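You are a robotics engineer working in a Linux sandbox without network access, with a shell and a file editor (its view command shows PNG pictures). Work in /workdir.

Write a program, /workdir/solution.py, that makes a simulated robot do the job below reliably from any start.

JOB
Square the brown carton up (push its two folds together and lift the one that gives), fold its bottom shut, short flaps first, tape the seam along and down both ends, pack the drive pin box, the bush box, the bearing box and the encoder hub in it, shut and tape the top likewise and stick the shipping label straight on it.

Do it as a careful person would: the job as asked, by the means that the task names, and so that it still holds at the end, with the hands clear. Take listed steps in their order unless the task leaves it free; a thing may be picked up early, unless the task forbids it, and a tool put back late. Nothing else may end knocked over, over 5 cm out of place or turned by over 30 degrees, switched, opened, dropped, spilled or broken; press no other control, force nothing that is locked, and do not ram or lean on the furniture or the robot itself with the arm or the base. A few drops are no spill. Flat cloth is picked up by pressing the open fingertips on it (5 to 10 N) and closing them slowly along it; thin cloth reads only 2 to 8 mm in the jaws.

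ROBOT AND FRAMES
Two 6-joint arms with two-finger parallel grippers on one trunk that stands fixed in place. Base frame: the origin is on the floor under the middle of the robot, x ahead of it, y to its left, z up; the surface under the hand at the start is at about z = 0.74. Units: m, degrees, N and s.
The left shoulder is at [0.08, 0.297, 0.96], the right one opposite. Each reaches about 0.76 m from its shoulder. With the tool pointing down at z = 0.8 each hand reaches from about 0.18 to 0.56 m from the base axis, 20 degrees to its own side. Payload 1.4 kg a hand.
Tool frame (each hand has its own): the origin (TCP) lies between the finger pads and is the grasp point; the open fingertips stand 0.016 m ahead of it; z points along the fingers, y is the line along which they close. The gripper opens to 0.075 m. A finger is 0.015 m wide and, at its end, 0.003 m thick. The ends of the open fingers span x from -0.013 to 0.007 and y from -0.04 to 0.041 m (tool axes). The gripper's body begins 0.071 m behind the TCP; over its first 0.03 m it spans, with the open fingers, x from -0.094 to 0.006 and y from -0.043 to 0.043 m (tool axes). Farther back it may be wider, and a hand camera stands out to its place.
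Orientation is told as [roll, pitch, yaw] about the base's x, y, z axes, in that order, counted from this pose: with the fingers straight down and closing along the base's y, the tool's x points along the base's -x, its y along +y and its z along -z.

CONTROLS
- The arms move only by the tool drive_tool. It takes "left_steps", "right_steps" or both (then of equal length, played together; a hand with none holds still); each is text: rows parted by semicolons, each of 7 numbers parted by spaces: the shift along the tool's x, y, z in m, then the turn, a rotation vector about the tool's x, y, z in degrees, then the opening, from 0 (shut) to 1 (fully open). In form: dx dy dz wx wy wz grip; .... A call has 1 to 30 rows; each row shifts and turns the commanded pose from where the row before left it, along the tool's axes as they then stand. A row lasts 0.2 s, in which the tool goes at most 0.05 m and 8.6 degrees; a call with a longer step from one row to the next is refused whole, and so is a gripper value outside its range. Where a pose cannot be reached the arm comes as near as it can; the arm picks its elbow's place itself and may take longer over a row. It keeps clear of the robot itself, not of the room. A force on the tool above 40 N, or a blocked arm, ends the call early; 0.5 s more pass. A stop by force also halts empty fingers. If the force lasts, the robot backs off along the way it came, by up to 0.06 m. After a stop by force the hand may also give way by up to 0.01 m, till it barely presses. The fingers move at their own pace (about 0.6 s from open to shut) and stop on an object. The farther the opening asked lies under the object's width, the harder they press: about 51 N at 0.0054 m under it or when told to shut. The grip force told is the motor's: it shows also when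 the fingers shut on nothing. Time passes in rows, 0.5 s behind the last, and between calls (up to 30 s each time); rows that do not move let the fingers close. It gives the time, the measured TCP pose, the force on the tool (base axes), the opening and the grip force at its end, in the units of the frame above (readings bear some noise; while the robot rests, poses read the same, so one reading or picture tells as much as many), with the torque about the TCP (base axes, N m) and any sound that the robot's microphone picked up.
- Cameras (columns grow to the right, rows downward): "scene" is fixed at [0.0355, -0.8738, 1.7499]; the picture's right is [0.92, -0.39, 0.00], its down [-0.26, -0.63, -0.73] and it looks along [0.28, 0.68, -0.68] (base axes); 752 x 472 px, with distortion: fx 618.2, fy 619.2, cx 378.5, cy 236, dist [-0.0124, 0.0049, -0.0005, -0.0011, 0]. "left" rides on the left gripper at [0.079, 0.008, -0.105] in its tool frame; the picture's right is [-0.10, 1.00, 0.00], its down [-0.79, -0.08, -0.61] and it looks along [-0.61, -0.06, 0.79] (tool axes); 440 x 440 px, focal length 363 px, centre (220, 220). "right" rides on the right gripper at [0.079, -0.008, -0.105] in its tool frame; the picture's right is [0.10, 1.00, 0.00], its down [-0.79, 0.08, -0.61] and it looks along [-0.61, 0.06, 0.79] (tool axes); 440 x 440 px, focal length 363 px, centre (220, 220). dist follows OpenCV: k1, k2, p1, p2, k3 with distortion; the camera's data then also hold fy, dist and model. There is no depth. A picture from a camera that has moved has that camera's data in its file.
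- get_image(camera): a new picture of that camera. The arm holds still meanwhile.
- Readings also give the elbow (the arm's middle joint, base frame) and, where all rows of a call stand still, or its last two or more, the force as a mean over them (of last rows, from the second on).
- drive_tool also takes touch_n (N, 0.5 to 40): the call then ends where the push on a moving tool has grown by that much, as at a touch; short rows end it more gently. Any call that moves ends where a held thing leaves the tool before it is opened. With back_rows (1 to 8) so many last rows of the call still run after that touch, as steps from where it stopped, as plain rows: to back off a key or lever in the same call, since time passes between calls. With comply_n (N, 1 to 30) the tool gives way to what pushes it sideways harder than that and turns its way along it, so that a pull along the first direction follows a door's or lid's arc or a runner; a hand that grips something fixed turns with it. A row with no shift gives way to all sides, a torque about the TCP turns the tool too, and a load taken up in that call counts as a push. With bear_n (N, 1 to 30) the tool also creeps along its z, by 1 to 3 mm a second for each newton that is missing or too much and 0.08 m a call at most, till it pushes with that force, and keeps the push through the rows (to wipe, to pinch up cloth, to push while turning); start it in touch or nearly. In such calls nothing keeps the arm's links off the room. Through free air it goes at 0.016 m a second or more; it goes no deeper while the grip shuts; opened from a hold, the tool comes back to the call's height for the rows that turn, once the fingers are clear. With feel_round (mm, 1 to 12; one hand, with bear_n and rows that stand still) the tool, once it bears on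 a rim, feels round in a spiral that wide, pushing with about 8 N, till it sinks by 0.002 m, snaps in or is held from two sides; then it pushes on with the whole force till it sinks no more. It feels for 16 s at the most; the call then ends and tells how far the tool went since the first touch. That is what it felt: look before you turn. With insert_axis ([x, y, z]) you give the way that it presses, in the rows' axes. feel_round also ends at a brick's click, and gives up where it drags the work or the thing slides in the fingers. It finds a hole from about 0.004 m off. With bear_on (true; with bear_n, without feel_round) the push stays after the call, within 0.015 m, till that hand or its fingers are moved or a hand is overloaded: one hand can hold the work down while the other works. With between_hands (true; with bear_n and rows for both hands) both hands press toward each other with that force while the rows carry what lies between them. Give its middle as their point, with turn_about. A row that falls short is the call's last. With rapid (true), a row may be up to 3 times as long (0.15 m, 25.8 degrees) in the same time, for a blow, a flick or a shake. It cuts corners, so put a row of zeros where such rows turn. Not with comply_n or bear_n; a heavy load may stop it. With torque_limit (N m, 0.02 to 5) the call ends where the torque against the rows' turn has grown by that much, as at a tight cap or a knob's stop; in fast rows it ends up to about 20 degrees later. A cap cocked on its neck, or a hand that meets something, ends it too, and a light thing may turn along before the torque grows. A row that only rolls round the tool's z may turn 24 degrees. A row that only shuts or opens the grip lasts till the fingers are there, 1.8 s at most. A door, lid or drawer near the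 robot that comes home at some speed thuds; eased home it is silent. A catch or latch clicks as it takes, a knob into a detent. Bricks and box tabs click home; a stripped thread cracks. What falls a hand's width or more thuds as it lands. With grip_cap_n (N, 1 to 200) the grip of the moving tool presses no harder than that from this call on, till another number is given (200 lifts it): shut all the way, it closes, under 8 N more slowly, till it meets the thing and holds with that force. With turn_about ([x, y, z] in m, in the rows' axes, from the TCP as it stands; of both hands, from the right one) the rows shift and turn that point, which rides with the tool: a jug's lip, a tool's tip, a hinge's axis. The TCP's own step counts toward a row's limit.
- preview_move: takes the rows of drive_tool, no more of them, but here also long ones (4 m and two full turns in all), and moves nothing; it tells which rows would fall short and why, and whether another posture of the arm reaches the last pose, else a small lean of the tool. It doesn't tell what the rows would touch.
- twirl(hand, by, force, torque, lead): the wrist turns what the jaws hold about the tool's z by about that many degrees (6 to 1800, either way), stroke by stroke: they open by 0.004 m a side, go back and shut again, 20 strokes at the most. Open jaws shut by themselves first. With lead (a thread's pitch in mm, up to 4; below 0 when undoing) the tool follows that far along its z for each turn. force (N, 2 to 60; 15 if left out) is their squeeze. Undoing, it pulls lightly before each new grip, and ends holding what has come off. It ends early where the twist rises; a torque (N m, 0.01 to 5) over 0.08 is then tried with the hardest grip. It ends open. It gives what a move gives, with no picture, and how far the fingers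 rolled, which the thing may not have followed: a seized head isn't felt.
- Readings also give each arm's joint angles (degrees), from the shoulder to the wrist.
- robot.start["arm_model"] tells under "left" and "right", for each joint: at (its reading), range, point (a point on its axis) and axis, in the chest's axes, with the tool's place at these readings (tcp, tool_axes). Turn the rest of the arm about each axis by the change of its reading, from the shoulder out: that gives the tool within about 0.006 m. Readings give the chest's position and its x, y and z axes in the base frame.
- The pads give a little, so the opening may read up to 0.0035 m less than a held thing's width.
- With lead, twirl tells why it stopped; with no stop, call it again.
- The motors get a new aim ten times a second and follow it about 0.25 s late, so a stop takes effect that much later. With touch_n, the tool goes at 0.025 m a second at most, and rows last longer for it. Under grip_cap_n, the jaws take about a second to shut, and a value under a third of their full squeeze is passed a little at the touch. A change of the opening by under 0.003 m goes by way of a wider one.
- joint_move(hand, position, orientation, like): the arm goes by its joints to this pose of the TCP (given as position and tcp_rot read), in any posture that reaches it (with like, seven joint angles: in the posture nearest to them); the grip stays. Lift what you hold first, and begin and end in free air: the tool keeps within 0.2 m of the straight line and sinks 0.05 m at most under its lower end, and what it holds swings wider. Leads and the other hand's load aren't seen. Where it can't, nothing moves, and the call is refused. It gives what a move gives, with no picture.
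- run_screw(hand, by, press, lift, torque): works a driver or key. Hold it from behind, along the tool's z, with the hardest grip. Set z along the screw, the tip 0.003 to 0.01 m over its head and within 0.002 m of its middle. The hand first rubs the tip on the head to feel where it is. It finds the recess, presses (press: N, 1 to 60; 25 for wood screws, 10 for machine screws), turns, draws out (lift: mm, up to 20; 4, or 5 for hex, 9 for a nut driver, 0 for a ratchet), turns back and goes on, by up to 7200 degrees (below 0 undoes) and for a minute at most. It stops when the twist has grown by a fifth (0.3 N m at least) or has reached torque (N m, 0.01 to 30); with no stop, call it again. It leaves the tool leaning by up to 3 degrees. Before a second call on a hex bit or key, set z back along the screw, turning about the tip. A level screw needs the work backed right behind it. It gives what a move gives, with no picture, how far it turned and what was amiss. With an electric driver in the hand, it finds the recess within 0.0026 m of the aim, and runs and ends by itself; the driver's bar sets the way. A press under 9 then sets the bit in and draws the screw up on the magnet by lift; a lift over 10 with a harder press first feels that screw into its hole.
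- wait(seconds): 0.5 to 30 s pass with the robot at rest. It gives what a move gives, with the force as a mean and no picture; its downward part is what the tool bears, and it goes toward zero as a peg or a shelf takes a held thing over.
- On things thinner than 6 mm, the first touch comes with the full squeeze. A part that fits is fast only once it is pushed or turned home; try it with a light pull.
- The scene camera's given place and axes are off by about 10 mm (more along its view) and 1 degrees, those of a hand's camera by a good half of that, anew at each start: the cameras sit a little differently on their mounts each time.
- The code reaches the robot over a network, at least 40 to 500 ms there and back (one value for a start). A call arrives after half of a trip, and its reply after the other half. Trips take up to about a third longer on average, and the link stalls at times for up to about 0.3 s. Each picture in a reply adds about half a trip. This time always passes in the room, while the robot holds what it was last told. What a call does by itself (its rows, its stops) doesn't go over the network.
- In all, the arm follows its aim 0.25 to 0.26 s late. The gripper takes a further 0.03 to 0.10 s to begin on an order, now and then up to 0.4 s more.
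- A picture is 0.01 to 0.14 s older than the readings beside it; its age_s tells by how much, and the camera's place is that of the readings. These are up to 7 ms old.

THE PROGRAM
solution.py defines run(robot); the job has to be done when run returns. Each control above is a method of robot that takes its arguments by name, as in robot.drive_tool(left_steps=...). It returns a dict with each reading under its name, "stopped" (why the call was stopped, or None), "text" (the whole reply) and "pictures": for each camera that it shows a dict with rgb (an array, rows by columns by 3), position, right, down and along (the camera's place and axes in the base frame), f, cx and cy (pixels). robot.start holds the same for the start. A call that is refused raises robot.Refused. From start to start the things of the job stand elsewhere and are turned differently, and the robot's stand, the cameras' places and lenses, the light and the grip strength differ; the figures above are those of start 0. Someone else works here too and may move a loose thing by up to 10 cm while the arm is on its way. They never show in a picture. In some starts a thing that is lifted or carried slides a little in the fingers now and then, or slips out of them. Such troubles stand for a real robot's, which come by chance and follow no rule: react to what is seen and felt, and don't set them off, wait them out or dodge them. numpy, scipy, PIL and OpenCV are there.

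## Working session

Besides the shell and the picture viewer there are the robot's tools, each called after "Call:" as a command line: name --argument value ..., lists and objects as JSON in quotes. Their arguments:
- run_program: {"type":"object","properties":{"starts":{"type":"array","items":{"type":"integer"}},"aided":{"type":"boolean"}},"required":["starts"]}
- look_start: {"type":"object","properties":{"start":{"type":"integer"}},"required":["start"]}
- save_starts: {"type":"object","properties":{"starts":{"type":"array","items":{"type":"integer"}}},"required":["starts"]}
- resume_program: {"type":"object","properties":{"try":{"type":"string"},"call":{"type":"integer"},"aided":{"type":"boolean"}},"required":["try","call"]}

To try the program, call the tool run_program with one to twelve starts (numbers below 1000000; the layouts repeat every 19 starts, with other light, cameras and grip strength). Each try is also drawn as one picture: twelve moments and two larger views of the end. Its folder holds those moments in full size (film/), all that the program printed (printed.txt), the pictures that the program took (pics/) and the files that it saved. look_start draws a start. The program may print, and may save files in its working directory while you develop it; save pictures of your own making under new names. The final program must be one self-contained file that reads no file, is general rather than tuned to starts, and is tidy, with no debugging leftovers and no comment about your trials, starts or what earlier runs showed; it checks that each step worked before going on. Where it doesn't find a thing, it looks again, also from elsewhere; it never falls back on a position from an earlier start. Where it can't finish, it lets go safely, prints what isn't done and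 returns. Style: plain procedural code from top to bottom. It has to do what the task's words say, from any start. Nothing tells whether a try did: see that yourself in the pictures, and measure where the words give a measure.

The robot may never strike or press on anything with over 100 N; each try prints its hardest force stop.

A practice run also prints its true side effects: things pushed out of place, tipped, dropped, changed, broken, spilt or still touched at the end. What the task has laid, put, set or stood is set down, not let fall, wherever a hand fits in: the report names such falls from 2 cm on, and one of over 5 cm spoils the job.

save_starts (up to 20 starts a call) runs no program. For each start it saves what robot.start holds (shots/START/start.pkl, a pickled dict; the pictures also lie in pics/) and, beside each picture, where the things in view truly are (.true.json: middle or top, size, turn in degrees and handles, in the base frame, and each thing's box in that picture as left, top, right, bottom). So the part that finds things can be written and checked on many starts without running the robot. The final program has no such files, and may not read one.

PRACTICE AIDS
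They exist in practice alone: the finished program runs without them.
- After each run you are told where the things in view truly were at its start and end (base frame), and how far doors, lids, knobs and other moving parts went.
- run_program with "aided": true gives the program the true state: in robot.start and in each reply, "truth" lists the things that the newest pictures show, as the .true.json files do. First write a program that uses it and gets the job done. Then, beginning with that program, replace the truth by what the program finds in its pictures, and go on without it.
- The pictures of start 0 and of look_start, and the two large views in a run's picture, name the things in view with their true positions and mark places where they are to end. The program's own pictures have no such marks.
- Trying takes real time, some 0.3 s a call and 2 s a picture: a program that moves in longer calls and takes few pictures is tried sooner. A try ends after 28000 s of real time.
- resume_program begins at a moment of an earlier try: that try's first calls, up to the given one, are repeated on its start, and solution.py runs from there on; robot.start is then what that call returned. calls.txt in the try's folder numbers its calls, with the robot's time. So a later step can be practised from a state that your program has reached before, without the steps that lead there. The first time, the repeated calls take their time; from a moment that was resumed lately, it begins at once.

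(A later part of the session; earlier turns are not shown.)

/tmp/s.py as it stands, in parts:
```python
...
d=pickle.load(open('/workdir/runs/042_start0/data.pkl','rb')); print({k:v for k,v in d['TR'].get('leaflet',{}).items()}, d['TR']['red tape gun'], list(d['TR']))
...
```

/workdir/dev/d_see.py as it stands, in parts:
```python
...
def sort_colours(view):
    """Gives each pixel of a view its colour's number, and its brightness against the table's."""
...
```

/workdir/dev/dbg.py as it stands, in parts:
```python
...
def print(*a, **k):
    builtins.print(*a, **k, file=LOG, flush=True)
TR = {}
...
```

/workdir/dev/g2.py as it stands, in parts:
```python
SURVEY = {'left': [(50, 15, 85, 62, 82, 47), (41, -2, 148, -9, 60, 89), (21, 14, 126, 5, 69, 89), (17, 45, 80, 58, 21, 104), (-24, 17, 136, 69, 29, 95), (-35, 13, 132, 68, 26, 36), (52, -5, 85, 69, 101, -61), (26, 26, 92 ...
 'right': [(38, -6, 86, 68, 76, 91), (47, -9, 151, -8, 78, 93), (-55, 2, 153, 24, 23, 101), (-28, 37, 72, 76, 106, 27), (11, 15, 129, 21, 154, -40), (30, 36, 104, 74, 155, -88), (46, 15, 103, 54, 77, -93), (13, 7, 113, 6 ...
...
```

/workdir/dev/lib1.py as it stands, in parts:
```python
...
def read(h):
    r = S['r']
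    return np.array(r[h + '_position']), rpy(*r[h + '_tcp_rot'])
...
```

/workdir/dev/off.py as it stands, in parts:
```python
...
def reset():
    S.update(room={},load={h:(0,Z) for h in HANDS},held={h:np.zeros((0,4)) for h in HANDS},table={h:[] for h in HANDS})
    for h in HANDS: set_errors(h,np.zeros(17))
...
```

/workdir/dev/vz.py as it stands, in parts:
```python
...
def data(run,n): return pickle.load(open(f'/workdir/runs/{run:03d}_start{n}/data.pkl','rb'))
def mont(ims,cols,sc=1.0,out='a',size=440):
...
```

Call:
run_program --starts '[9,10,11,12,13,14,15,16,17,18]' --aided true

```text
start 9: the program ran to its end; ended at 160 s after 87 calls; force stops 0; side effects: none; picture: runs/043_start9/film.png
truly, at the start (base frame, m): brown carton middle [0.458, -0.188, 0.742], turned -72.0 degrees; drive pin box middle [0.495, 0.177, 0.755], turned 110.0 degrees; brown carton inside top [0.415, -0.202, 0.828], turned -72.0 degrees; bush box middle [0.348, 0.096, 0.755], turned 70.0 degrees; bearing box middle [0.334, -0.011, 0.75], turned 98.0 degrees; encoder hub middle [0.46, 0.035, 0.753], turned 165.0 degrees; shipping label middle [0.62, 0.073, 0.815], turned -113.0 degrees; brown carton left bottom flap middle [0.361, -0.183, 0.749], turned to 0.0 degrees (shut 90.0, open 0.0); brown carton front bottom flap middle [0.369, -0.217, 0.742], turned to 0.0 degrees (shut 90.0, open 0.0); brown carton left wall middle [0.446, -0.154, 0.749], turned to 2.0 degrees (shut 90.0, open 0.0); brown carton left top flap middle [0.532, -0.126, 0.749], turned to 0.0 degrees (shut 90.0, open 0.0); brown carton back bottom flap middle [0.422, -0.378, 0.752], turned to 0.0 degrees (shut 90.0, open 0.0); brown carton front top flap middle [0.547, -0.158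, 0.742], turned to 0.0 degrees (shut 90.0, open 0.0); brown carton back wall middle [0.511, -0.349, 0.752], turned to 178.0 degrees (shut 90.0, open 0.0); brown carton right bottom flap middle [0.437, -0.411, 0.745], turned to -0.0 degrees (shut 90.0, open 0.0); brown carton right wall middle [0.522, -0.382, 0.745], turned to 2.0 degrees (shut 90.0, open 0.0)
truly, at the end (base frame, m): brown carton middle [0.458, -0.188, 0.742], turned -72.0 degrees; drive pin box middle [0.495, 0.177, 0.755], turned 110.0 degrees; bush box middle [0.348, 0.096, 0.755], turned 70.0 degrees; bearing box middle [0.334, -0.011, 0.75], turned 98.0 degrees; encoder hub middle [0.46, 0.035, 0.753], turned 165.0 degrees; shipping label middle [0.62, 0.073, 0.815], turned -113.0 degrees; brown carton back bottom flap middle [0.422, -0.378, 0.752], turned to 0.0 degrees (shut 90.0, open 0.0); brown carton right bottom flap middle [0.437, -0.411, 0.745], turned to -0.0 degrees (shut 90.0, open 0.0); brown carton right wall middle [0.522, -0.382, 0.745], turned to 2.0 degrees (shut 90.0, open 0.0); brown carton back wall middle [0.511, -0.349, 0.752], turned to 178.0 degrees (shut 90.0, open 0.0); red tape gun middle [0.546, -0.618, 0.769], turned -4.0 degrees; brown carton front bottom flap middle [0.369, -0.217, 0.742], turned to 0.0 degrees (shut 90.0, open 0.0); brown carton left bottom flap middle [0.361, -0.183, 0.749], turned to 0.0 degrees (shut 90.0, open 0.0); brown carton right top flap middle [0.608, -0.354, 0.745], turned to -0.0 degrees (shut 90.0, open 0.0); brown carton back top flap middle [0.6, -0.319, 0.752], turned to 0.0 degrees (shut 90.0, open 0.0); brown carton left wall middle [0.446, -0.154, 0.749], turned to 2.0 degrees (shut 90.0, open 0.0)
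truly, parts that move: brown carton left bottom flap turns from 90 (shut) to 0 (open) degrees: 0 at the start, 0 to 0 on the way, 0 at the end; brown carton front bottom flap turns from 90 (shut) to 0 (open) degrees: 0 at the start, 0 to 0 on the way, 0 at the end; brown carton left wall turns from 90 (shut) to 0 (open) degrees: 2 at the start, 2 to 2 on the way, 2 at the end; brown carton left top flap turns from 90 (shut) to 0 (open) degrees: 0 at the start, 0 to 0 on the way, 0 at the end; brown carton back bottom flap turns from 90 (shut) to 0 (open) degrees: 0 at the start, 0 to 0 on the way, 0 at the end; brown carton front top flap turns from 90 (shut) to 0 (open) degrees: 0 at the start, 0 to 0 on the way, 0 at the end; brown carton back wall turns from 90 (shut) to 0 (open) degrees: 178 at the start, 178 to 178 on the way, 178 at the end; brown carton right bottom flap turns from 90 (shut) to 0 (open) degrees: -0 at the start, -0 to -0 on the way, -0 at the end

start 10: the program ran to its end; ended at 162 s after 87 calls; force stops 0; side effects: none; picture: runs/043_start10/film.png
truly, at the start (base frame, m): brown carton middle [0.414, -0.123, 0.742], turned -99.0 degrees; drive pin box middle [0.398, 0.229, 0.755], turned 159.0 degrees; brown carton inside top [0.37, -0.117, 0.828], turned -99.0 degrees; bush box middle [0.234, 0.122, 0.755], turned 27.0 degrees; bearing box middle [0.245, 0.219, 0.75], turned 171.0 degrees; encoder hub middle [0.398, 0.132, 0.753], turned 67.0 degrees; shipping label middle [0.49, 0.08, 0.815], turned -90.0 degrees; label feeder middle [0.516, 0.08, 0.777], turned -90.0 degrees; brown carton left bottom flap middle [0.331, -0.075, 0.749], turned to 0.0 degrees (shut 90.0, open 0.0); brown carton front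 bottom flap middle [0.321, -0.109, 0.742], turned to 0.0 degrees (shut 90.0, open 0.0); brown carton left wall middle [0.42, -0.089, 0.749], turned to 2.0 degrees (shut 90.0, open 0.0); brown carton back bottom flap middle [0.295, -0.277, 0.752], turned to 0.0 degrees (shut 90.0, open 0.0); brown carton right bottom flap middle [0.294, -0.312, 0.745], turned to -0.0 degrees (shut 90.0, open 0.0); brown carton back wall middle [0.388, -0.291, 0.752], turned to 178.0 degrees (shut 90.0, open 0.0); brown carton left top flap middle [0.508, -0.102, 0.749], turned to 0.0 degrees (shut 90.0, open 0.0); brown carton front top flap middle [0.507, -0.138, 0.742], turned to 0.0 degrees (shut 90.0, open 0.0)
truly, at the end (base frame, m): brown carton middle [0.414, -0.123, 0.742], turned -99.0 degrees; drive pin box middle [0.398, 0.229, 0.755], turned 159.0 degrees; brown carton inside top [0.37, -0.117, 0.828], turned -99.0 degrees; bush box middle [0.234, 0.122, 0.755], turned 27.0 degrees; bearing box middle [0.245, 0.219, 0.75], turned 171.0 degrees; encoder hub middle [0.398, 0.132, 0.753], turned 67.0 degrees; shipping label middle [0.49, 0.08, 0.815], turned -90.0 degrees; red tape gun middle [0.394, -0.563, 0.769], turned 5.0 degrees; brown carton right bottom flap middle [0.294, -0.312, 0.745], turned to -0.0 degrees (shut 90.0, open 0.0); brown carton right wall middle [0.383, -0.326, 0.745], turned to 2.0 degrees (shut 90.0, open 0.0); brown carton back bottom flap middle [0.295, -0.277, 0.752], turned to 0.0 degrees (shut 90.0, open 0.0); brown carton back wall middle [0.388, -0.291, 0.752], turned to 178.0 degrees (shut 90.0, open 0.0); brown carton right top flap middle [0.472, -0.34, 0.745], turned to -0.0 degrees (shut 90.0, open 0.0); brown carton back top flap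 middle [0.481, -0.306, 0.752], turned to 0.0 degrees (shut 90.0, open 0.0); label feeder middle [0.516, 0.08, 0.777], turned -90.0 degrees
truly, parts that move: brown carton left bottom flap turns from 90 (shut) to 0 (open) degrees: 0 at the start, 0 to 0 on the way, 0 at the end; brown carton front bottom flap turns from 90 (shut) to 0 (open) degrees: 0 at the start, 0 to 0 on the way, 0 at the end; brown carton left wall turns from 90 (shut) to 0 (open) degrees: 2 at the start, 2 to 2 on the way, 2 at the end; brown carton back bottom flap turns from 90 (shut) to 0 (open) degrees: 0 at the start, 0 to 0 on the way, 0 at the end; brown carton right bottom flap turns from 90 (shut) to 0 (open) degrees: -0 at the start, -0 to -0 on the way, -0 at the end; brown carton back wall turns from 90 (shut) to 0 (open) degrees: 178 at the start, 178 to 178 on the way, 178 at the end; brown carton left top flap turns from 90 (shut) to 0 (open) degrees: 0 at the start, 0 to 0 on the way, 0 at the end; brown carton front top flap turns from 90 (shut) to 0 (open) degrees: 0 at the start, 0 to 0 on the way, 0 at the end
  return _methods._mean(a, axis=axis, dtype=dtype,
  ret = ret.dtype.type(ret / rcount)

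start 11: the program ran to its end; ended at 164 s after 87 calls; force stops 0; side effects: none; picture: runs/043_start11/film.png
truly, at the start (base frame, m): brown carton middle [0.425, -0.165, 0.742], turned -90.0 degrees; drive pin box middle [0.442, 0.144, 0.755], turned 158.0 degrees; brown carton inside top [0.38, -0.165, 0.828], turned -90.0 degrees; bearing box middle [0.328, 0.054, 0.75], turned 73.0 degrees; encoder hub middle [0.411, -0.007, 0.753], turned 113.0 degrees; shipping label middle [0.54, 0.08, 0.815], turned -90.0 degrees; brown carton front bottom flap middle [0.331, -0.165, 0.742], turned to 0.0 degrees (shut 90.0, open 0.0); brown carton left bottom flap middle [0.335, -0.13, 0.749], turned to 0.0 degrees (shut 90.0, open 0.0); brown carton left wall middle [0.425, -0.13, 0.749], turned to 2.0 degrees (shut 90.0, open 0.0); brown carton back bottom flap middle [0.331, -0.335, 0.752], turned to 0.0 degrees (shut 90.0, open 0.0); brown carton back wall middle [0.425, -0.335, 0.752], turned to 178.0 degrees (shut 90.0, open 0.0); brown carton left top flap middle [0.515, -0.13, 0.749], turned to 0.0 degrees (shut 90.0, open 0.0); brown carton front top flap middle [0.519, -0.165, 0.742], turned to 0.0 degrees (shut 90.0, open 0.0); brown carton back top flap middle [0.519, -0.335, 0.752], turned to 0.0 degrees (shut 90.0, open 0.0); label feeder middle [0.566, 0.08, 0.777], turned -90.0 degrees; red tape gun middle [0.444, -0.563, 0.769], turned 5.0 degrees
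truly, at the end (base frame, m): brown carton middle [0.425, -0.165, 0.742], turned -90.0 degrees; drive pin box middle [0.442, 0.144, 0.755], turned 158.0 degrees; brown carton inside top [0.38, -0.165, 0.828], turned -90.0 degrees; bush box middle [0.346, 0.156, 0.755], turned 79.0 degrees; bearing box middle [0.328, 0.054, 0.75], turned 73.0 degrees; encoder hub middle [0.411, -0.007, 0.753], turned 113.0 degrees; shipping label middle [0.54, 0.08, 0.815], turned -90.0 degrees; red tape gun middle [0.444, -0.563, 0.769], turned 5.0 degrees; brown carton back bottom flap middle [0.331, -0.335, 0.752], turned to 0.0 degrees (shut 90.0, open 0.0); brown carton back wall middle [0.425, -0.335, 0.752], turned to 178.0 degrees (shut 90.0, open 0.0); brown carton back top flap middle [0.519, -0.335, 0.752], turned to 0.0 degrees (shut 90.0, open 0.0); brown carton front bottom flap middle [0.331, -0.165, 0.742], turned to 0.0 degrees (shut 90.0, open 0.0); brown carton left bottom flap middle [0.335, -0.13, 0.749], turned to 0.0 degrees (shut 90.0, open 0.0); label feeder middle [0.566, 0.08, 0.777], turned -90.0 degrees
truly, parts that move: brown carton front bottom flap turns from 90 (shut) to 0 (open) degrees: 0 at the start, 0 to 0 on the way, 0 at the end; brown carton left bottom flap turns from 90 (shut) to 0 (open) degrees: 0 at the start, 0 to 0 on the way, 0 at the end; brown carton left wall turns from 90 (shut) to 0 (open) degrees: 2 at the start, 2 to 2 on the way, 2 at the end; brown carton back bottom flap turns from 90 (shut) to 0 (open) degrees: 0 at the start, 0 to 0 on the way, 0 at the end; brown carton back wall turns from 90 (shut) to 0 (open) degrees: 178 at the start, 178 to 178 on the way, 178 at the end; brown carton left top flap turns from 90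 (shut) to 0 (open) degrees: 0 at the start, 0 to 0 on the way, 0 at the end; brown carton front top flap turns from 90 (shut) to 0 (open) degrees: 0 at the start, 0 to 0 on the way, 0 at the end; brown carton back top flap turns from 90 (shut) to 0 (open) degrees: 0 at the start, 0 to 0 on the way, 0 at the end

start 12: the program ran to its end; ended at 169 s after 87 calls; force stops 0; side effects: none; picture: runs/043_start12/film.png
truly, at the start (base frame, m): brown carton middle [0.286, -0.189, 0.742], turned -89.0 degrees; drive pin box middle [0.279, 0.271, 0.755], turned -41.0 degrees; brown carton inside top [0.241, -0.19, 0.828], turned -89.0 degrees; bush box middle [0.277, 0.168, 0.755], turned -98.0 degrees; bearing box middle [0.198, 0.064, 0.75], turned -15.0 degrees; encoder hub middle [0.314, 0.071, 0.753], turned -139.0 degrees; shipping label middle [0.461, 0.068, 0.815], turned -91.0 degrees; brown carton left top flap middle [0.375, -0.153, 0.749], turned to 0.0 degrees (shut 90.0, open 0.0); brown carton left wall middle [0.285, -0.154, 0.749], turned to 2.0 degrees (shut 90.0, open 0.0); brown carton front top flap middle [0.38, -0.188, 0.742], turned to 0.0 degrees (shut 90.0, open 0.0); brown carton left bottom flap middle [0.195, -0.155, 0.749], turned to 0.0 degrees (shut 90.0, open 0.0); label feeder middle [0.487, 0.067, 0.777], turned -91.0 degrees; brown carton back top flap middle [0.382, -0.358, 0.752], turned to 0.0 degrees (shut 90.0, open 0.0); brown carton front bottom flap middle [0.192, -0.19, 0.742], turned to 0.0 degrees (shut 90.0, open 0.0); brown carton back wall middle [0.288, -0.359, 0.752], turned to 178.0 degrees (shut 90.0, open 0.0); brown carton right top flap middle [0.378, -0.393, 0.745], turned to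 -0.0 degrees (shut 90.0, open 0.0)
truly, at the end (base frame, m): drive pin box middle [0.279, 0.271, 0.755], turned -41.0 degrees; brown carton inside top [0.241, -0.19, 0.828], turned -89.0 degrees; bush box middle [0.277, 0.168, 0.755], turned -98.0 degrees; bearing box middle [0.198, 0.064, 0.75], turned -15.0 degrees; encoder hub middle [0.314, 0.071, 0.753], turned -139.0 degrees; shipping label middle [0.461, 0.068, 0.815], turned -91.0 degrees; red tape gun middle [0.343, -0.575, 0.769], turned 24.0 degrees; brown carton right wall middle [0.288, -0.394, 0.745], turned to 2.0 degrees (shut 90.0, open 0.0); brown carton back wall middle [0.288, -0.359, 0.752], turned to 178.0 degrees (shut 90.0, open 0.0); brown carton right top flap middle [0.378, -0.393, 0.745], turned to -0.0 degrees (shut 90.0, open 0.0); brown carton right bottom flap middle [0.198, -0.395, 0.745], turned to -0.0 degrees (shut 90.0, open 0.0); brown carton back top flap middle [0.382, -0.358, 0.752], turned to 0.0 degrees (shut 90.0, open 0.0); brown carton back bottom flap middle [0.194, -0.36, 0.752], turned to 0.0 degrees (shut 90.0, open 0.0); brown carton front top flap middle [0.38, -0.188, 0.742], turned to 0.0 degrees (shut 90.0, open 0.0); brown carton front bottom flap middle [0.192, -0.19, 0.742], turned to 0.0 degrees (shut 90.0, open 0.0); label feeder middle [0.487, 0.067, 0.777], turned -91.0 degrees
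truly, parts that move: brown carton left top flap turns from 90 (shut) to 0 (open) degrees: 0 at the start, 0 to 0 on the way, 0 at the end; brown carton left wall turns from 90 (shut) to 0 (open) degrees: 2 at the start, 2 to 2 on the way, 2 at the end; brown carton front top flap turns from 90 (shut) to 0 (open) degrees: 0 at the start, 0 to 0 on the way, 0 at the end; brown carton left bottom flap turns from 90 (shut) to 0 (open) degrees: 0 at the start, 0 to 0 on the way, 0 at the end; brown carton back top flap turns from 90 (shut) to 0 (open) degrees: 0 at the start, 0 to 0 on the way, 0 at the end; brown carton front bottom flap turns from 90 (shut) to 0 (open) degrees: 0 at the start, 0 to 0 on the way, 0 at the end; brown carton back wall turns from 90 (shut) to 0 (open) degrees: 178 at the start, 178 to 178 on the way, 178 at the end; brown carton right top flap turns from 90 (shut) to 0 (open) degrees: -0 at the start, -0 to -0 on the way, -0 at the end

start 13: the program ran to its end; ended at 168 s after 87 calls; force stops 0; side effects: none; picture: runs/043_start13/film.png
truly, at the start (base frame, m): brown carton middle [0.424, -0.209, 0.742], turned -90.0 degrees; drive pin box middle [0.512, 0.146, 0.755], turned 87.0 degrees; brown carton inside top [0.379, -0.209, 0.828], turned -90.0 degrees; bush box middle [0.343, 0.15, 0.755], turned -83.0 degrees; bearing box middle [0.354, 0.0, 0.75], turned 61.0 degrees; encoder hub middle [0.445, 0.007, 0.753], turned 35.0 degrees; shipping label middle [0.623, 0.093, 0.815], turned -91.0 degrees; brown carton left bottom flap middle [0.334, -0.174, 0.749], turned to 0.0 degrees (shut 90.0, open 0.0); brown carton front bottom flap middle [0.33, -0.209, 0.742], turned to 0.0 degrees (shut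 90.0, open 0.0); brown carton left wall middle [0.424, -0.174, 0.749], turned to 2.0 degrees (shut 90.0, open 0.0); brown carton back bottom flap middle [0.329, -0.379, 0.752], turned to 0.0 degrees (shut 90.0, open 0.0); brown carton back wall middle [0.423, -0.379, 0.752], turned to 178.0 degrees (shut 90.0, open 0.0); brown carton right bottom flap middle [0.333, -0.414, 0.745], turned to -0.0 degrees (shut 90.0, open 0.0); brown carton left top flap middle [0.514, -0.175, 0.749], turned to 0.0 degrees (shut 90.0, open 0.0); brown carton front top flap middle [0.518, -0.21, 0.742], turned to 0.0 degrees (shut 90.0, open 0.0); brown carton right wall middle [0.423, -0.414, 0.745], turned to 2.0 degrees (shut 90.0, open 0.0)
truly, at the end (base frame, m): drive pin box middle [0.512, 0.146, 0.755], turned 87.0 degrees; bush box middle [0.343, 0.15, 0.755], turned -83.0 degrees; bearing box middle [0.354, 0.0, 0.75], turned 61.0 degrees; encoder hub middle [0.445, 0.007, 0.753], turned 35.0 degrees; shipping label middle [0.623, 0.093, 0.815], turned -91.0 degrees; brown carton right bottom flap middle [0.333, -0.414, 0.745], turned to -0.0 degrees (shut 90.0, open 0.0); brown carton back bottom flap middle [0.329, -0.379, 0.752], turned to 0.0 degrees (shut 90.0, open 0.0); brown carton right wall middle [0.423, -0.414, 0.745], turned to 2.0 degrees (shut 90.0, open 0.0); brown carton back wall middle [0.423, -0.379, 0.752], turned to 178.0 degrees (shut 90.0, open 0.0); red tape gun middle [0.496, -0.605, 0.769], turned 2.0 degrees; brown carton right top flap middle [0.513, -0.415, 0.745], turned to -0.0 degrees (shut 90.0, open 0.0); brown carton back top flap middle [0.517, -0.38, 0.752], turned to 0.0 degrees (shut 90.0, open 0.0); brown carton left bottom flap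 middle [0.334, -0.174, 0.749], turned to 0.0 degrees (shut 90.0, open 0.0); brown carton left wall middle [0.424, -0.174, 0.749], turned to 2.0 degrees (shut 90.0, open 0.0); brown carton front top flap middle [0.518, -0.21, 0.742], turned to 0.0 degrees (shut 90.0, open 0.0); brown carton left top flap middle [0.514, -0.175, 0.749], turned to 0.0 degrees (shut 90.0, open 0.0)
truly, parts that move: brown carton left bottom flap turns from 90 (shut) to 0 (open) degrees: 0 at the start, 0 to 0 on the way, 0 at the end; brown carton front bottom flap turns from 90 (shut) to 0 (open) degrees: 0 at the start, 0 to 0 on the way, 0 at the end; brown carton left wall turns from 90 (shut) to 0 (open) degrees: 2 at the start, 2 to 2 on the way, 2 at the end; brown carton back bottom flap turns from 90 (shut) to 0 (open) degrees: 0 at the start, 0 to 0 on the way, 0 at the end; brown carton back wall turns from 90 (shut) to 0 (open) degrees: 178 at the start, 178 to 178 on the way, 178 at the end; brown carton right bottom flap turns from 90 (shut) to 0 (open) degrees: -0 at the start, -0 to -0 on the way, -0 at the end; brown carton left top flap turns from 90 (shut) to 0 (open) degrees: 0 at the start, 0 to 0 on the way, 0 at the end; brown carton front top flap turns from 90 (shut) to 0 (open) degrees: 0 at the start, 0 to 0 on the way, 0 at the end

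start 14: the program ran to its end; ended at 167 s after 87 calls; force stops 0; side effects: none; picture: runs/043_start14/film.png
truly, at the start (base frame, m): drive pin box middle [0.432, 0.2, 0.755], turned -73.0 degrees; brown carton inside top [0.392, -0.184, 0.828], turned -97.0 degrees; bush box middle [0.315, 0.151, 0.755], turned 154.0 degrees; bearing box middle [0.34, 0.044, 0.75], turned -96.0 degrees; encoder hub middle [0.443, 0.059, 0.753], turned 72.0 degrees; shipping label middle [0.544, 0.127, 0.815], turned -72.0 degrees; brown carton left bottom flap middle [0.351, -0.144, 0.749], turned to 0.0 degrees (shut 90.0, open 0.0); brown carton front bottom flap middle [0.343, -0.178, 0.742], turned to 0.0 degrees (shut 90.0, open 0.0); brown carton left wall middle [0.44, -0.154, 0.749], turned to 2.0 degrees (shut 90.0, open 0.0); brown carton back bottom flap middle [0.323, -0.347, 0.752], turned to 0.0 degrees (shut 90.0, open 0.0); brown carton left top flap middle [0.53, -0.164, 0.749], turned to 0.0 degrees (shut 90.0, open 0.0); brown carton back wall middle [0.417, -0.358, 0.752], turned to 178.0 degrees (shut 90.0, open 0.0); brown carton right bottom flap middle [0.323, -0.382, 0.745], turned to -0.0 degrees (shut 90.0, open 0.0); brown carton front top flap middle [0.529, -0.2, 0.742], turned to 0.0 degrees (shut 90.0, open 0.0); brown carton right wall middle [0.412, -0.393, 0.745], turned to 2.0 degrees (shut 90.0, open 0.0); brown carton back top flap middle [0.51, -0.369, 0.752], turned to 0.0 degrees (shut 90.0, open 0.0)
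truly, at the end (base frame, m): brown carton middle [0.436, -0.189, 0.742], turned -97.0 degrees; drive pin box middle [0.432, 0.2, 0.755], turned -73.0 degrees; brown carton inside top [0.392, -0.184, 0.828], turned -97.0 degrees; bush box middle [0.315, 0.151, 0.755], turned 154.0 degrees; bearing box middle [0.34, 0.044, 0.75], turned -96.0 degrees; encoder hub middle [0.443, 0.059, 0.753], turned 72.0 degrees; shipping label middle [0.544, 0.127, 0.815], turned -72.0 degrees; brown carton right bottom flap middle [0.323, -0.382, 0.745], turned to -0.0 degrees (shut 90.0, open 0.0); brown carton back bottom flap middle [0.323, -0.347, 0.752], turned to 0.0 degrees (shut 90.0, open 0.0); brown carton right wall middle [0.412, -0.393, 0.745], turned to 2.0 degrees (shut 90.0, open 0.0); brown carton back wall middle [0.417, -0.358, 0.752], turned to 178.0 degrees (shut 90.0, open 0.0); red tape gun middle [0.502, -0.597, 0.769], turned 13.0 degrees; brown carton right top flap middle [0.502, -0.403, 0.745], turned to -0.0 degrees (shut 90.0, open 0.0); brown carton back top flap middle [0.51, -0.369, 0.752], turned to 0.0 degrees (shut 90.0, open 0.0); brown carton front bottom flap middle [0.343, -0.178, 0.742], turned to 0.0 degrees (shut 90.0, open 0.0); label feeder middle [0.569, 0.135, 0.777], turned -72.0 degrees
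truly, parts that move: brown carton left bottom flap turns from 90 (shut) to 0 (open) degrees: 0 at the start, 0 to 0 on the way, 0 at the end; brown carton front bottom flap turns from 90 (shut) to 0 (open) degrees: 0 at the start, 0 to 0 on the way, 0 at the end; brown carton left wall turns from 90 (shut) to 0 (open) degrees: 2 at the start, 2 to 2 on the way, 2 at the end; brown carton back bottom flap turns from 90 (shut) to 0 (open) degrees: 0 at the start, 0 to 0 on the way, 0 at the end; brown carton left top flap turns from 90 (shut) to 0 (open) degrees: 0 at the start, 0 to 0 on the way, 0 at the end; brown carton back wall turns from 90 (shut) to 0 (open) degrees: 178 at the start, 178 to 178 on the way, 178 at the end; brown carton right bottom flap turns from 90 (shut) to 0 (open) degrees: -0 at the start, -0 to -0 on the way, -0 at the end; brown carton front top flap turns from 90 (shut) to 0 (open) degrees: 0 at the start, 0 to 0 on the way, 0 at the end

start 15: the program ran to its end; ended at 159 s after 87 calls; force stops 0; side effects: none; picture: runs/043_start15/film.png
truly, at the start (base frame, m): brown carton middle [0.347, -0.217, 0.742], turned -60.0 degrees; brown carton inside top [0.308, -0.24, 0.828], turned -60.0 degrees; bush box middle [0.362, 0.024, 0.755], turned -17.0 degrees; bearing box middle [0.267, 0.002, 0.75], turned -162.0 degrees; encoder hub middle [0.47, 0.087, 0.753], turned 50.0 degrees; shipping label middle [0.553, -0.071, 0.815], turned -108.0 degrees; brown carton back wall middle [0.432, -0.364, 0.752], turned to 178.0 degrees (shut 90.0, open 0.0); brown carton left wall middle [0.329, -0.187, 0.749], turned to 2.0 degrees (shut 90.0, open 0.0); brown carton front bottom flap middle [0.266, -0.264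, 0.742], turned to 0.0 degrees (shut 90.0, open 0.0); brown carton left bottom flap middle [0.251, -0.232, 0.749], turned to 0.0 degrees (shut 90.0, open 0.0); brown carton back bottom flap middle [0.351, -0.411, 0.752], turned to 0.0 degrees (shut 90.0, open 0.0); brown carton front top flap middle [0.428, -0.17, 0.742], turned to 0.0 degrees (shut 90.0, open 0.0); brown carton left top flap middle [0.407, -0.142, 0.749], turned to 0.0 degrees (shut 90.0, open 0.0); brown carton back top flap middle [0.513, -0.317, 0.752], turned to 0.0 degrees (shut 90.0, open 0.0); label feeder middle [0.578, -0.078, 0.777], turned -108.0 degrees; leaflet middle [0.725, -0.405, 0.873], turned -94.0 degrees
truly, at the end (base frame, m): brown carton middle [0.347, -0.217, 0.742], turned -60.0 degrees; drive pin box middle [0.261, 0.129, 0.755], turned -28.0 degrees; brown carton inside top [0.308, -0.24, 0.828], turned -60.0 degrees; bush box middle [0.362, 0.024, 0.755], turned -17.0 degrees; bearing box middle [0.267, 0.002, 0.75], turned -162.0 degrees; encoder hub middle [0.47, 0.087, 0.753], turned 50.0 degrees; shipping label middle [0.553, -0.071, 0.815], turned -108.0 degrees; brown carton back bottom flap middle [0.351, -0.411, 0.752], turned to 0.0 degrees (shut 90.0, open 0.0); brown carton back wall middle [0.432, -0.364, 0.752], turned to 178.0 degrees (shut 90.0, open 0.0); red tape gun middle [0.424, -0.652, 0.769], turned 15.0 degrees; brown carton front bottom flap middle [0.266, -0.264, 0.742], turned to 0.0 degrees (shut 90.0, open 0.0); brown carton left bottom flap middle [0.251, -0.232, 0.749], turned to 0.0 degrees (shut 90.0, open 0.0); brown carton back top flap middle [0.513, -0.317, 0.752], turned to 0.0 degrees (shut 90.0, open 0.0); brown carton left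 wall middle [0.329, -0.187, 0.749], turned to 2.0 degrees (shut 90.0, open 0.0); brown carton front top flap middle [0.428, -0.17, 0.742], turned to 0.0 degrees (shut 90.0, open 0.0); brown carton left top flap middle [0.407, -0.142, 0.749], turned to 0.0 degrees (shut 90.0, open 0.0)
truly, parts that move: brown carton back wall turns from 90 (shut) to 0 (open) degrees: 178 at the start, 178 to 178 on the way, 178 at the end; brown carton left wall turns from 90 (shut) to 0 (open) degrees: 2 at the start, 2 to 2 on the way, 2 at the end; brown carton front bottom flap turns from 90 (shut) to 0 (open) degrees: 0 at the start, 0 to 0 on the way, 0 at the end; brown carton left bottom flap turns from 90 (shut) to 0 (open) degrees: 0 at the start, 0 to 0 on the way, 0 at the end; brown carton back bottom flap turns from 90 (shut) to 0 (open) degrees: 0 at the start, 0 to 0 on the way, 0 at the end; brown carton front top flap turns from 90 (shut) to 0 (open) degrees: 0 at the start, 0 to 0 on the way, 0 at the end; brown carton left top flap turns from 90 (shut) to 0 (open) degrees: 0 at the start, 0 to 0 on the way, 0 at the end; brown carton back top flap turns from 90 (shut) to 0 (open) degrees: 0 at the start, 0 to 0 on the way, 0 at the end

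start 16: the program ran to its end; ended at 172 s after 87 calls; force stops 0; side effects: none; picture: runs/043_start16/film.png
truly, at the start (base frame, m): brown carton middle [0.375, -0.115, 0.742], turned -90.0 degrees; drive pin box middle [0.316, 0.285, 0.755], turned 128.0 degrees; brown carton inside top [0.33, -0.115, 0.828], turned -90.0 degrees; bush box middle [0.241, 0.154, 0.755], turned -159.0 degrees; bearing box middle [0.274, 0.041, 0.75], turned -92.0 degrees; encoder hub middle [0.36, 0.08, 0.753], turned -90.0 degrees; shipping label middle [0.49, 0.13, 0.815], turned -90.0 degrees; brown carton front bottom flap middle [0.281, -0.115, 0.742], turned to 0.0 degrees (shut 90.0, open 0.0); brown carton left bottom flap middle [0.285, -0.08, 0.749], turned to 0.0 degrees (shut 90.0, open 0.0); brown carton left wall middle [0.375, -0.08, 0.749], turned to 2.0 degrees (shut 90.0, open 0.0); brown carton back bottom flap middle [0.281, -0.285, 0.752], turned to 0.0 degrees (shut 90.0, open 0.0); brown carton back wall middle [0.375, -0.285, 0.752], turned to 178.0 degrees (shut 90.0, open 0.0); brown carton left top flap middle [0.465, -0.08, 0.749], turned to 0.0 degrees (shut 90.0, open 0.0); brown carton front top flap middle [0.469, -0.115, 0.742], turned to 0.0 degrees (shut 90.0, open 0.0); label feeder middle [0.516, 0.13, 0.777], turned -90.0 degrees; brown carton right bottom flap middle [0.285, -0.32, 0.745], turned to -0.0 degrees (shut 90.0, open 0.0)
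truly, at the end (base frame, m): brown carton middle [0.375, -0.115, 0.742], turned -90.0 degrees; drive pin box middle [0.316, 0.285, 0.755], turned 128.0 degrees; brown carton inside top [0.33, -0.115, 0.828], turned -90.0 degrees; bush box middle [0.241, 0.154, 0.755], turned -159.0 degrees; bearing box middle [0.274, 0.041, 0.75], turned -92.0 degrees; encoder hub middle [0.36, 0.08, 0.753], turned -90.0 degrees; shipping label middle [0.49, 0.13, 0.815], turned -90.0 degrees; red tape gun middle [0.394, -0.513, 0.769], turned 5.0 degrees; brown carton right bottom flap middle [0.285, -0.32, 0.745], turned to -0.0 degrees (shut 90.0, open 0.0); brown carton right wall middle [0.375, -0.32, 0.745], turned to 2.0 degrees (shut 90.0, open 0.0); brown carton back bottom flap middle [0.281, -0.285, 0.752], turned to 0.0 degrees (shut 90.0, open 0.0); brown carton back wall middle [0.375, -0.285, 0.752], turned to 178.0 degrees (shut 90.0, open 0.0); brown carton right top flap middle [0.465, -0.32, 0.745], turned to -0.0 degrees (shut 90.0, open 0.0); brown carton back top flap middle [0.469, -0.285, 0.752], turned to 0.0 degrees (shut 90.0, open 0.0); label feeder middle [0.516, 0.13, 0.777], turned -90.0 degrees; brown carton front bottom flap middle [0.281, -0.115, 0.742], turned to 0.0 degrees (shut 90.0, open 0.0)
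truly, parts that move: brown carton front bottom flap turns from 90 (shut) to 0 (open) degrees: 0 at the start, 0 to 0 on the way, 0 at the end; brown carton left bottom flap turns from 90 (shut) to 0 (open) degrees: 0 at the start, 0 to 0 on the way, 0 at the end; brown carton left wall turns from 90 (shut) to 0 (open) degrees: 2 at the start, 2 to 2 on the way, 2 at the end; brown carton back bottom flap turns from 90 (shut) to 0 (open) degrees: 0 at the start, 0 to 0 on the way, 0 at the end; brown carton back wall turns from 90 (shut) to 0 (open) degrees: 178 at the start, 178 to 178 on the way, 178 at the end; brown carton left top flap turns from 90 (shut) to 0 (open) degrees: 0 at the start, 0 to 0 on the way, 0 at the end; brown carton front top flap turns from 90 (shut) to 0 (open) degrees: 0 at the start, 0 to 0 on the way, 0 at the end; brown carton right bottom flap turns from 90 (shut) to 0 (open) degrees: -0 at the start, -0 to -0 on the way, -0 at the end

start 17: the program ran to its end; ended at 179 s after 87 calls; force stops 0; side effects: none; picture: runs/043_start17/film.png
truly, at the start (base frame, m): brown carton middle [0.411, -0.102, 0.742], turned -86.0 degrees; drive pin box middle [0.411, 0.305, 0.755], turned -95.0 degrees; brown carton inside top [0.367, -0.106, 0.828], turned -86.0 degrees; bush box middle [0.275, 0.236, 0.755], turned -113.0 degrees; bearing box middle [0.386, 0.222, 0.75], turned 4.0 degrees; encoder hub middle [0.341, 0.132, 0.753], turned 79.0 degrees; shipping label middle [0.491, 0.16, 0.815], turned -99.0 degrees; brown carton left bottom flap middle [0.319, -0.074, 0.749], turned to 0.0 degrees (shut 90.0, open 0.0); brown carton front bottom flap middle [0.318, -0.109, 0.742], turned to 0.0 degrees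 (shut 90.0, open 0.0); brown carton left wall middle [0.409, -0.067, 0.749], turned to 2.0 degrees (shut 90.0, open 0.0); brown carton left top flap middle [0.499, -0.061, 0.749], turned to 0.0 degrees (shut 90.0, open 0.0); brown carton back bottom flap middle [0.33, -0.279, 0.752], turned to 0.0 degrees (shut 90.0, open 0.0); brown carton front top flap middle [0.505, -0.096, 0.742], turned to 0.0 degrees (shut 90.0, open 0.0); label feeder middle [0.517, 0.156, 0.777], turned -99.0 degrees; brown carton back wall middle [0.424, -0.272, 0.752], turned to 178.0 degrees (shut 90.0, open 0.0); brown carton right bottom flap middle [0.337, -0.314, 0.745], turned to -0.0 degrees (shut 90.0, open 0.0)
truly, at the end (base frame, m): brown carton middle [0.411, -0.102, 0.742], turned -86.0 degrees; drive pin box middle [0.411, 0.305, 0.755], turned -95.0 degrees; bush box middle [0.275, 0.236, 0.755], turned -113.0 degrees; bearing box middle [0.386, 0.222, 0.75], turned 4.0 degrees; encoder hub middle [0.341, 0.132, 0.753], turned 79.0 degrees; shipping label middle [0.491, 0.16, 0.815], turned -99.0 degrees; red tape gun middle [0.46, -0.493, 0.769], turned 20.0 degrees; brown carton right bottom flap middle [0.337, -0.314, 0.745], turned to -0.0 degrees (shut 90.0, open 0.0); brown carton back bottom flap middle [0.33, -0.279, 0.752], turned to 0.0 degrees (shut 90.0, open 0.0); brown carton right wall middle [0.426, -0.307, 0.745], turned to 2.0 degrees (shut 90.0, open 0.0); brown carton back wall middle [0.424, -0.272, 0.752], turned to 178.0 degrees (shut 90.0, open 0.0); label feeder middle [0.517, 0.156, 0.777], turned -99.0 degrees; brown carton right top flap middle [0.516, -0.3, 0.745], turned to -0.0 degrees (shut 90.0, open 0.0); brown carton back top flap middle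 [0.517, -0.265, 0.752], turned to 0.0 degrees (shut 90.0, open 0.0)
truly, parts that move: brown carton left bottom flap turns from 90 (shut) to 0 (open) degrees: 0 at the start, 0 to 0 on the way, 0 at the end; brown carton front bottom flap turns from 90 (shut) to 0 (open) degrees: 0 at the start, 0 to 0 on the way, 0 at the end; brown carton left wall turns from 90 (shut) to 0 (open) degrees: 2 at the start, 2 to 2 on the way, 2 at the end; brown carton left top flap turns from 90 (shut) to 0 (open) degrees: 0 at the start, 0 to 0 on the way, 0 at the end; brown carton back bottom flap turns from 90 (shut) to 0 (open) degrees: 0 at the start, 0 to 0 on the way, 0 at the end; brown carton front top flap turns from 90 (shut) to 0 (open) degrees: 0 at the start, 0 to 0 on the way, 0 at the end; brown carton back wall turns from 90 (shut) to 0 (open) degrees: 178 at the start, 178 to 178 on the way, 178 at the end; brown carton right bottom flap turns from 90 (shut) to 0 (open) degrees: -0 at the start, -0 to -0 on the way, -0 at the end

start 18: the program ran to its end; ended at 173 s after 87 calls; force stops 0; side effects: none; picture: runs/043_start18/film.png
truly, at the start (base frame, m): drive pin box middle [0.242, 0.1, 0.755], turned 23.0 degrees; brown carton inside top [0.393, -0.182, 0.828], turned -113.0 degrees; bush box middle [0.253, 0.01, 0.755], turned -156.0 degrees; bearing box middle [0.338, 0.073, 0.75], turned 180.0 degrees; encoder hub middle [0.272, -0.081, 0.753], turned 15.0 degrees; shipping label middle [0.456, 0.071, 0.815], turned -99.0 degrees; brown carton back bottom flap middle [0.282, -0.32, 0.752], turned to 0.0 degrees (shut 90.0, open 0.0); brown carton front bottom flap middle [0.348, -0.163, 0.742], turned to 0.0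 degrees (shut 90.0, open 0.0); brown carton left bottom flap middle [0.365, -0.132, 0.749], turned to 0.0 degrees (shut 90.0, open 0.0); brown carton back wall middle [0.369, -0.356, 0.752], turned to 178.0 degrees (shut 90.0, open 0.0); brown carton right bottom flap middle [0.272, -0.354, 0.745], turned to -0.0 degrees (shut 90.0, open 0.0); brown carton left wall middle [0.448, -0.167, 0.749], turned to 2.0 degrees (shut 90.0, open 0.0); brown carton right wall middle [0.355, -0.389, 0.745], turned to 2.0 degrees (shut 90.0, open 0.0); brown carton back top flap middle [0.455, -0.392, 0.752], turned to 0.0 degrees (shut 90.0, open 0.0); brown carton front top flap middle [0.521, -0.236, 0.742], turned to 0.0 degrees (shut 90.0, open 0.0); brown carton left top flap middle [0.531, -0.202, 0.749], turned to 0.0 degrees (shut 90.0, open 0.0)
truly, at the end (base frame, m): brown carton middle [0.434, -0.199, 0.742], turned -113.0 degrees; drive pin box middle [0.242, 0.1, 0.755], turned 23.0 degrees; bush box middle [0.253, 0.01, 0.755], turned -156.0 degrees; bearing box middle [0.338, 0.073, 0.75], turned 180.0 degrees; encoder hub middle [0.272, -0.081, 0.753], turned 15.0 degrees; shipping label middle [0.456, 0.071, 0.815], turned -99.0 degrees; brown carton right wall middle [0.355, -0.389, 0.745], turned to 2.0 degrees (shut 90.0, open 0.0); brown carton back wall middle [0.369, -0.356, 0.752], turned to 178.0 degrees (shut 90.0, open 0.0); brown carton right bottom flap middle [0.272, -0.354, 0.745], turned to -0.0 degrees (shut 90.0, open 0.0); brown carton right top flap middle [0.438, -0.423, 0.745], turned to -0.0 degrees (shut 90.0, open 0.0); brown carton back bottom flap middle [0.282, -0.32, 0.752], turned to 0.0 degrees (shut 90.0, open 0.0); brown carton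 back top flap middle [0.455, -0.392, 0.752], turned to 0.0 degrees (shut 90.0, open 0.0); red tape gun middle [0.443, -0.668, 0.769], turned 3.0 degrees; brown carton front bottom flap middle [0.348, -0.163, 0.742], turned to 0.0 degrees (shut 90.0, open 0.0); label feeder middle [0.482, 0.067, 0.777], turned -99.0 degrees; brown carton front top flap middle [0.521, -0.236, 0.742], turned to 0.0 degrees (shut 90.0, open 0.0)
truly, parts that move: brown carton back bottom flap turns from 90 (shut) to 0 (open) degrees: 0 at the start, 0 to 0 on the way, 0 at the end; brown carton front bottom flap turns from 90 (shut) to 0 (open) degrees: 0 at the start, 0 to 0 on the way, 0 at the end; brown carton left bottom flap turns from 90 (shut) to 0 (open) degrees: 0 at the start, 0 to 0 on the way, 0 at the end; brown carton back wall turns from 90 (shut) to 0 (open) degrees: 178 at the start, 178 to 178 on the way, 178 at the end; brown carton right bottom flap turns from 90 (shut) to 0 (open) degrees: -0 at the start, -0 to -0 on the way, -0 at the end; brown carton left wall turns from 90 (shut) to 0 (open) degrees: 2 at the start, 2 to 2 on the way, 2 at the end; brown carton right wall turns from 90 (shut) to 0 (open) degrees: 2 at the start, 2 to 2 on the way, 2 at the end; brown carton back top flap turns from 90 (shut) to 0 (open) degrees: 0 at the start, 0 to 0 on the way, 0 at the end
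```

```bash
cd /workdir
cat >> dev/off.py <<'P'
def load43(n,run=43):
    reset(); d=data(run,n); V=d['V']
    for v in V: v['rgb']=v['rgb'].astype(np.float32); sort_colours(v)
    return V,d['TR']
P
OMP_NUM_THREADS=1 timeout 100 python3 - <<'P'
exec(open('dev/off.py').read())
V,T=load43(10); mont([v['rgb'].astype(np.uint8) for v in V if v['tag']=='survey'],6,0.62)
for n in range(9,19): print(n,data(43,n)['TR'].get('leaflet',{}).get('centre'),data(43,n)['TR'].get('leaflet',{}).get('yaw'),end='; ')
P
```

```text
9 None None; 10 None None; 11 [0.794, -0.28, 0.873] -90.0; 12 [0.669, -0.337, 0.873] -94.0; 13 None None; 14 None None; 15 [0.725, -0.405, 0.873] -94.0; 16 None None; 17 None None; 18 [0.676, -0.339, 0.873] -100.0; 
numpy/_core/fromnumeric.py:3860: RuntimeWarning: Mean of empty slice.
  return _methods._mean(a, axis=axis, dtype=dtype,
numpy/_core/_methods.py:144: RuntimeWarning: invalid value encountered in divide
  ret = ret.dtype.type(ret / rcount)
```

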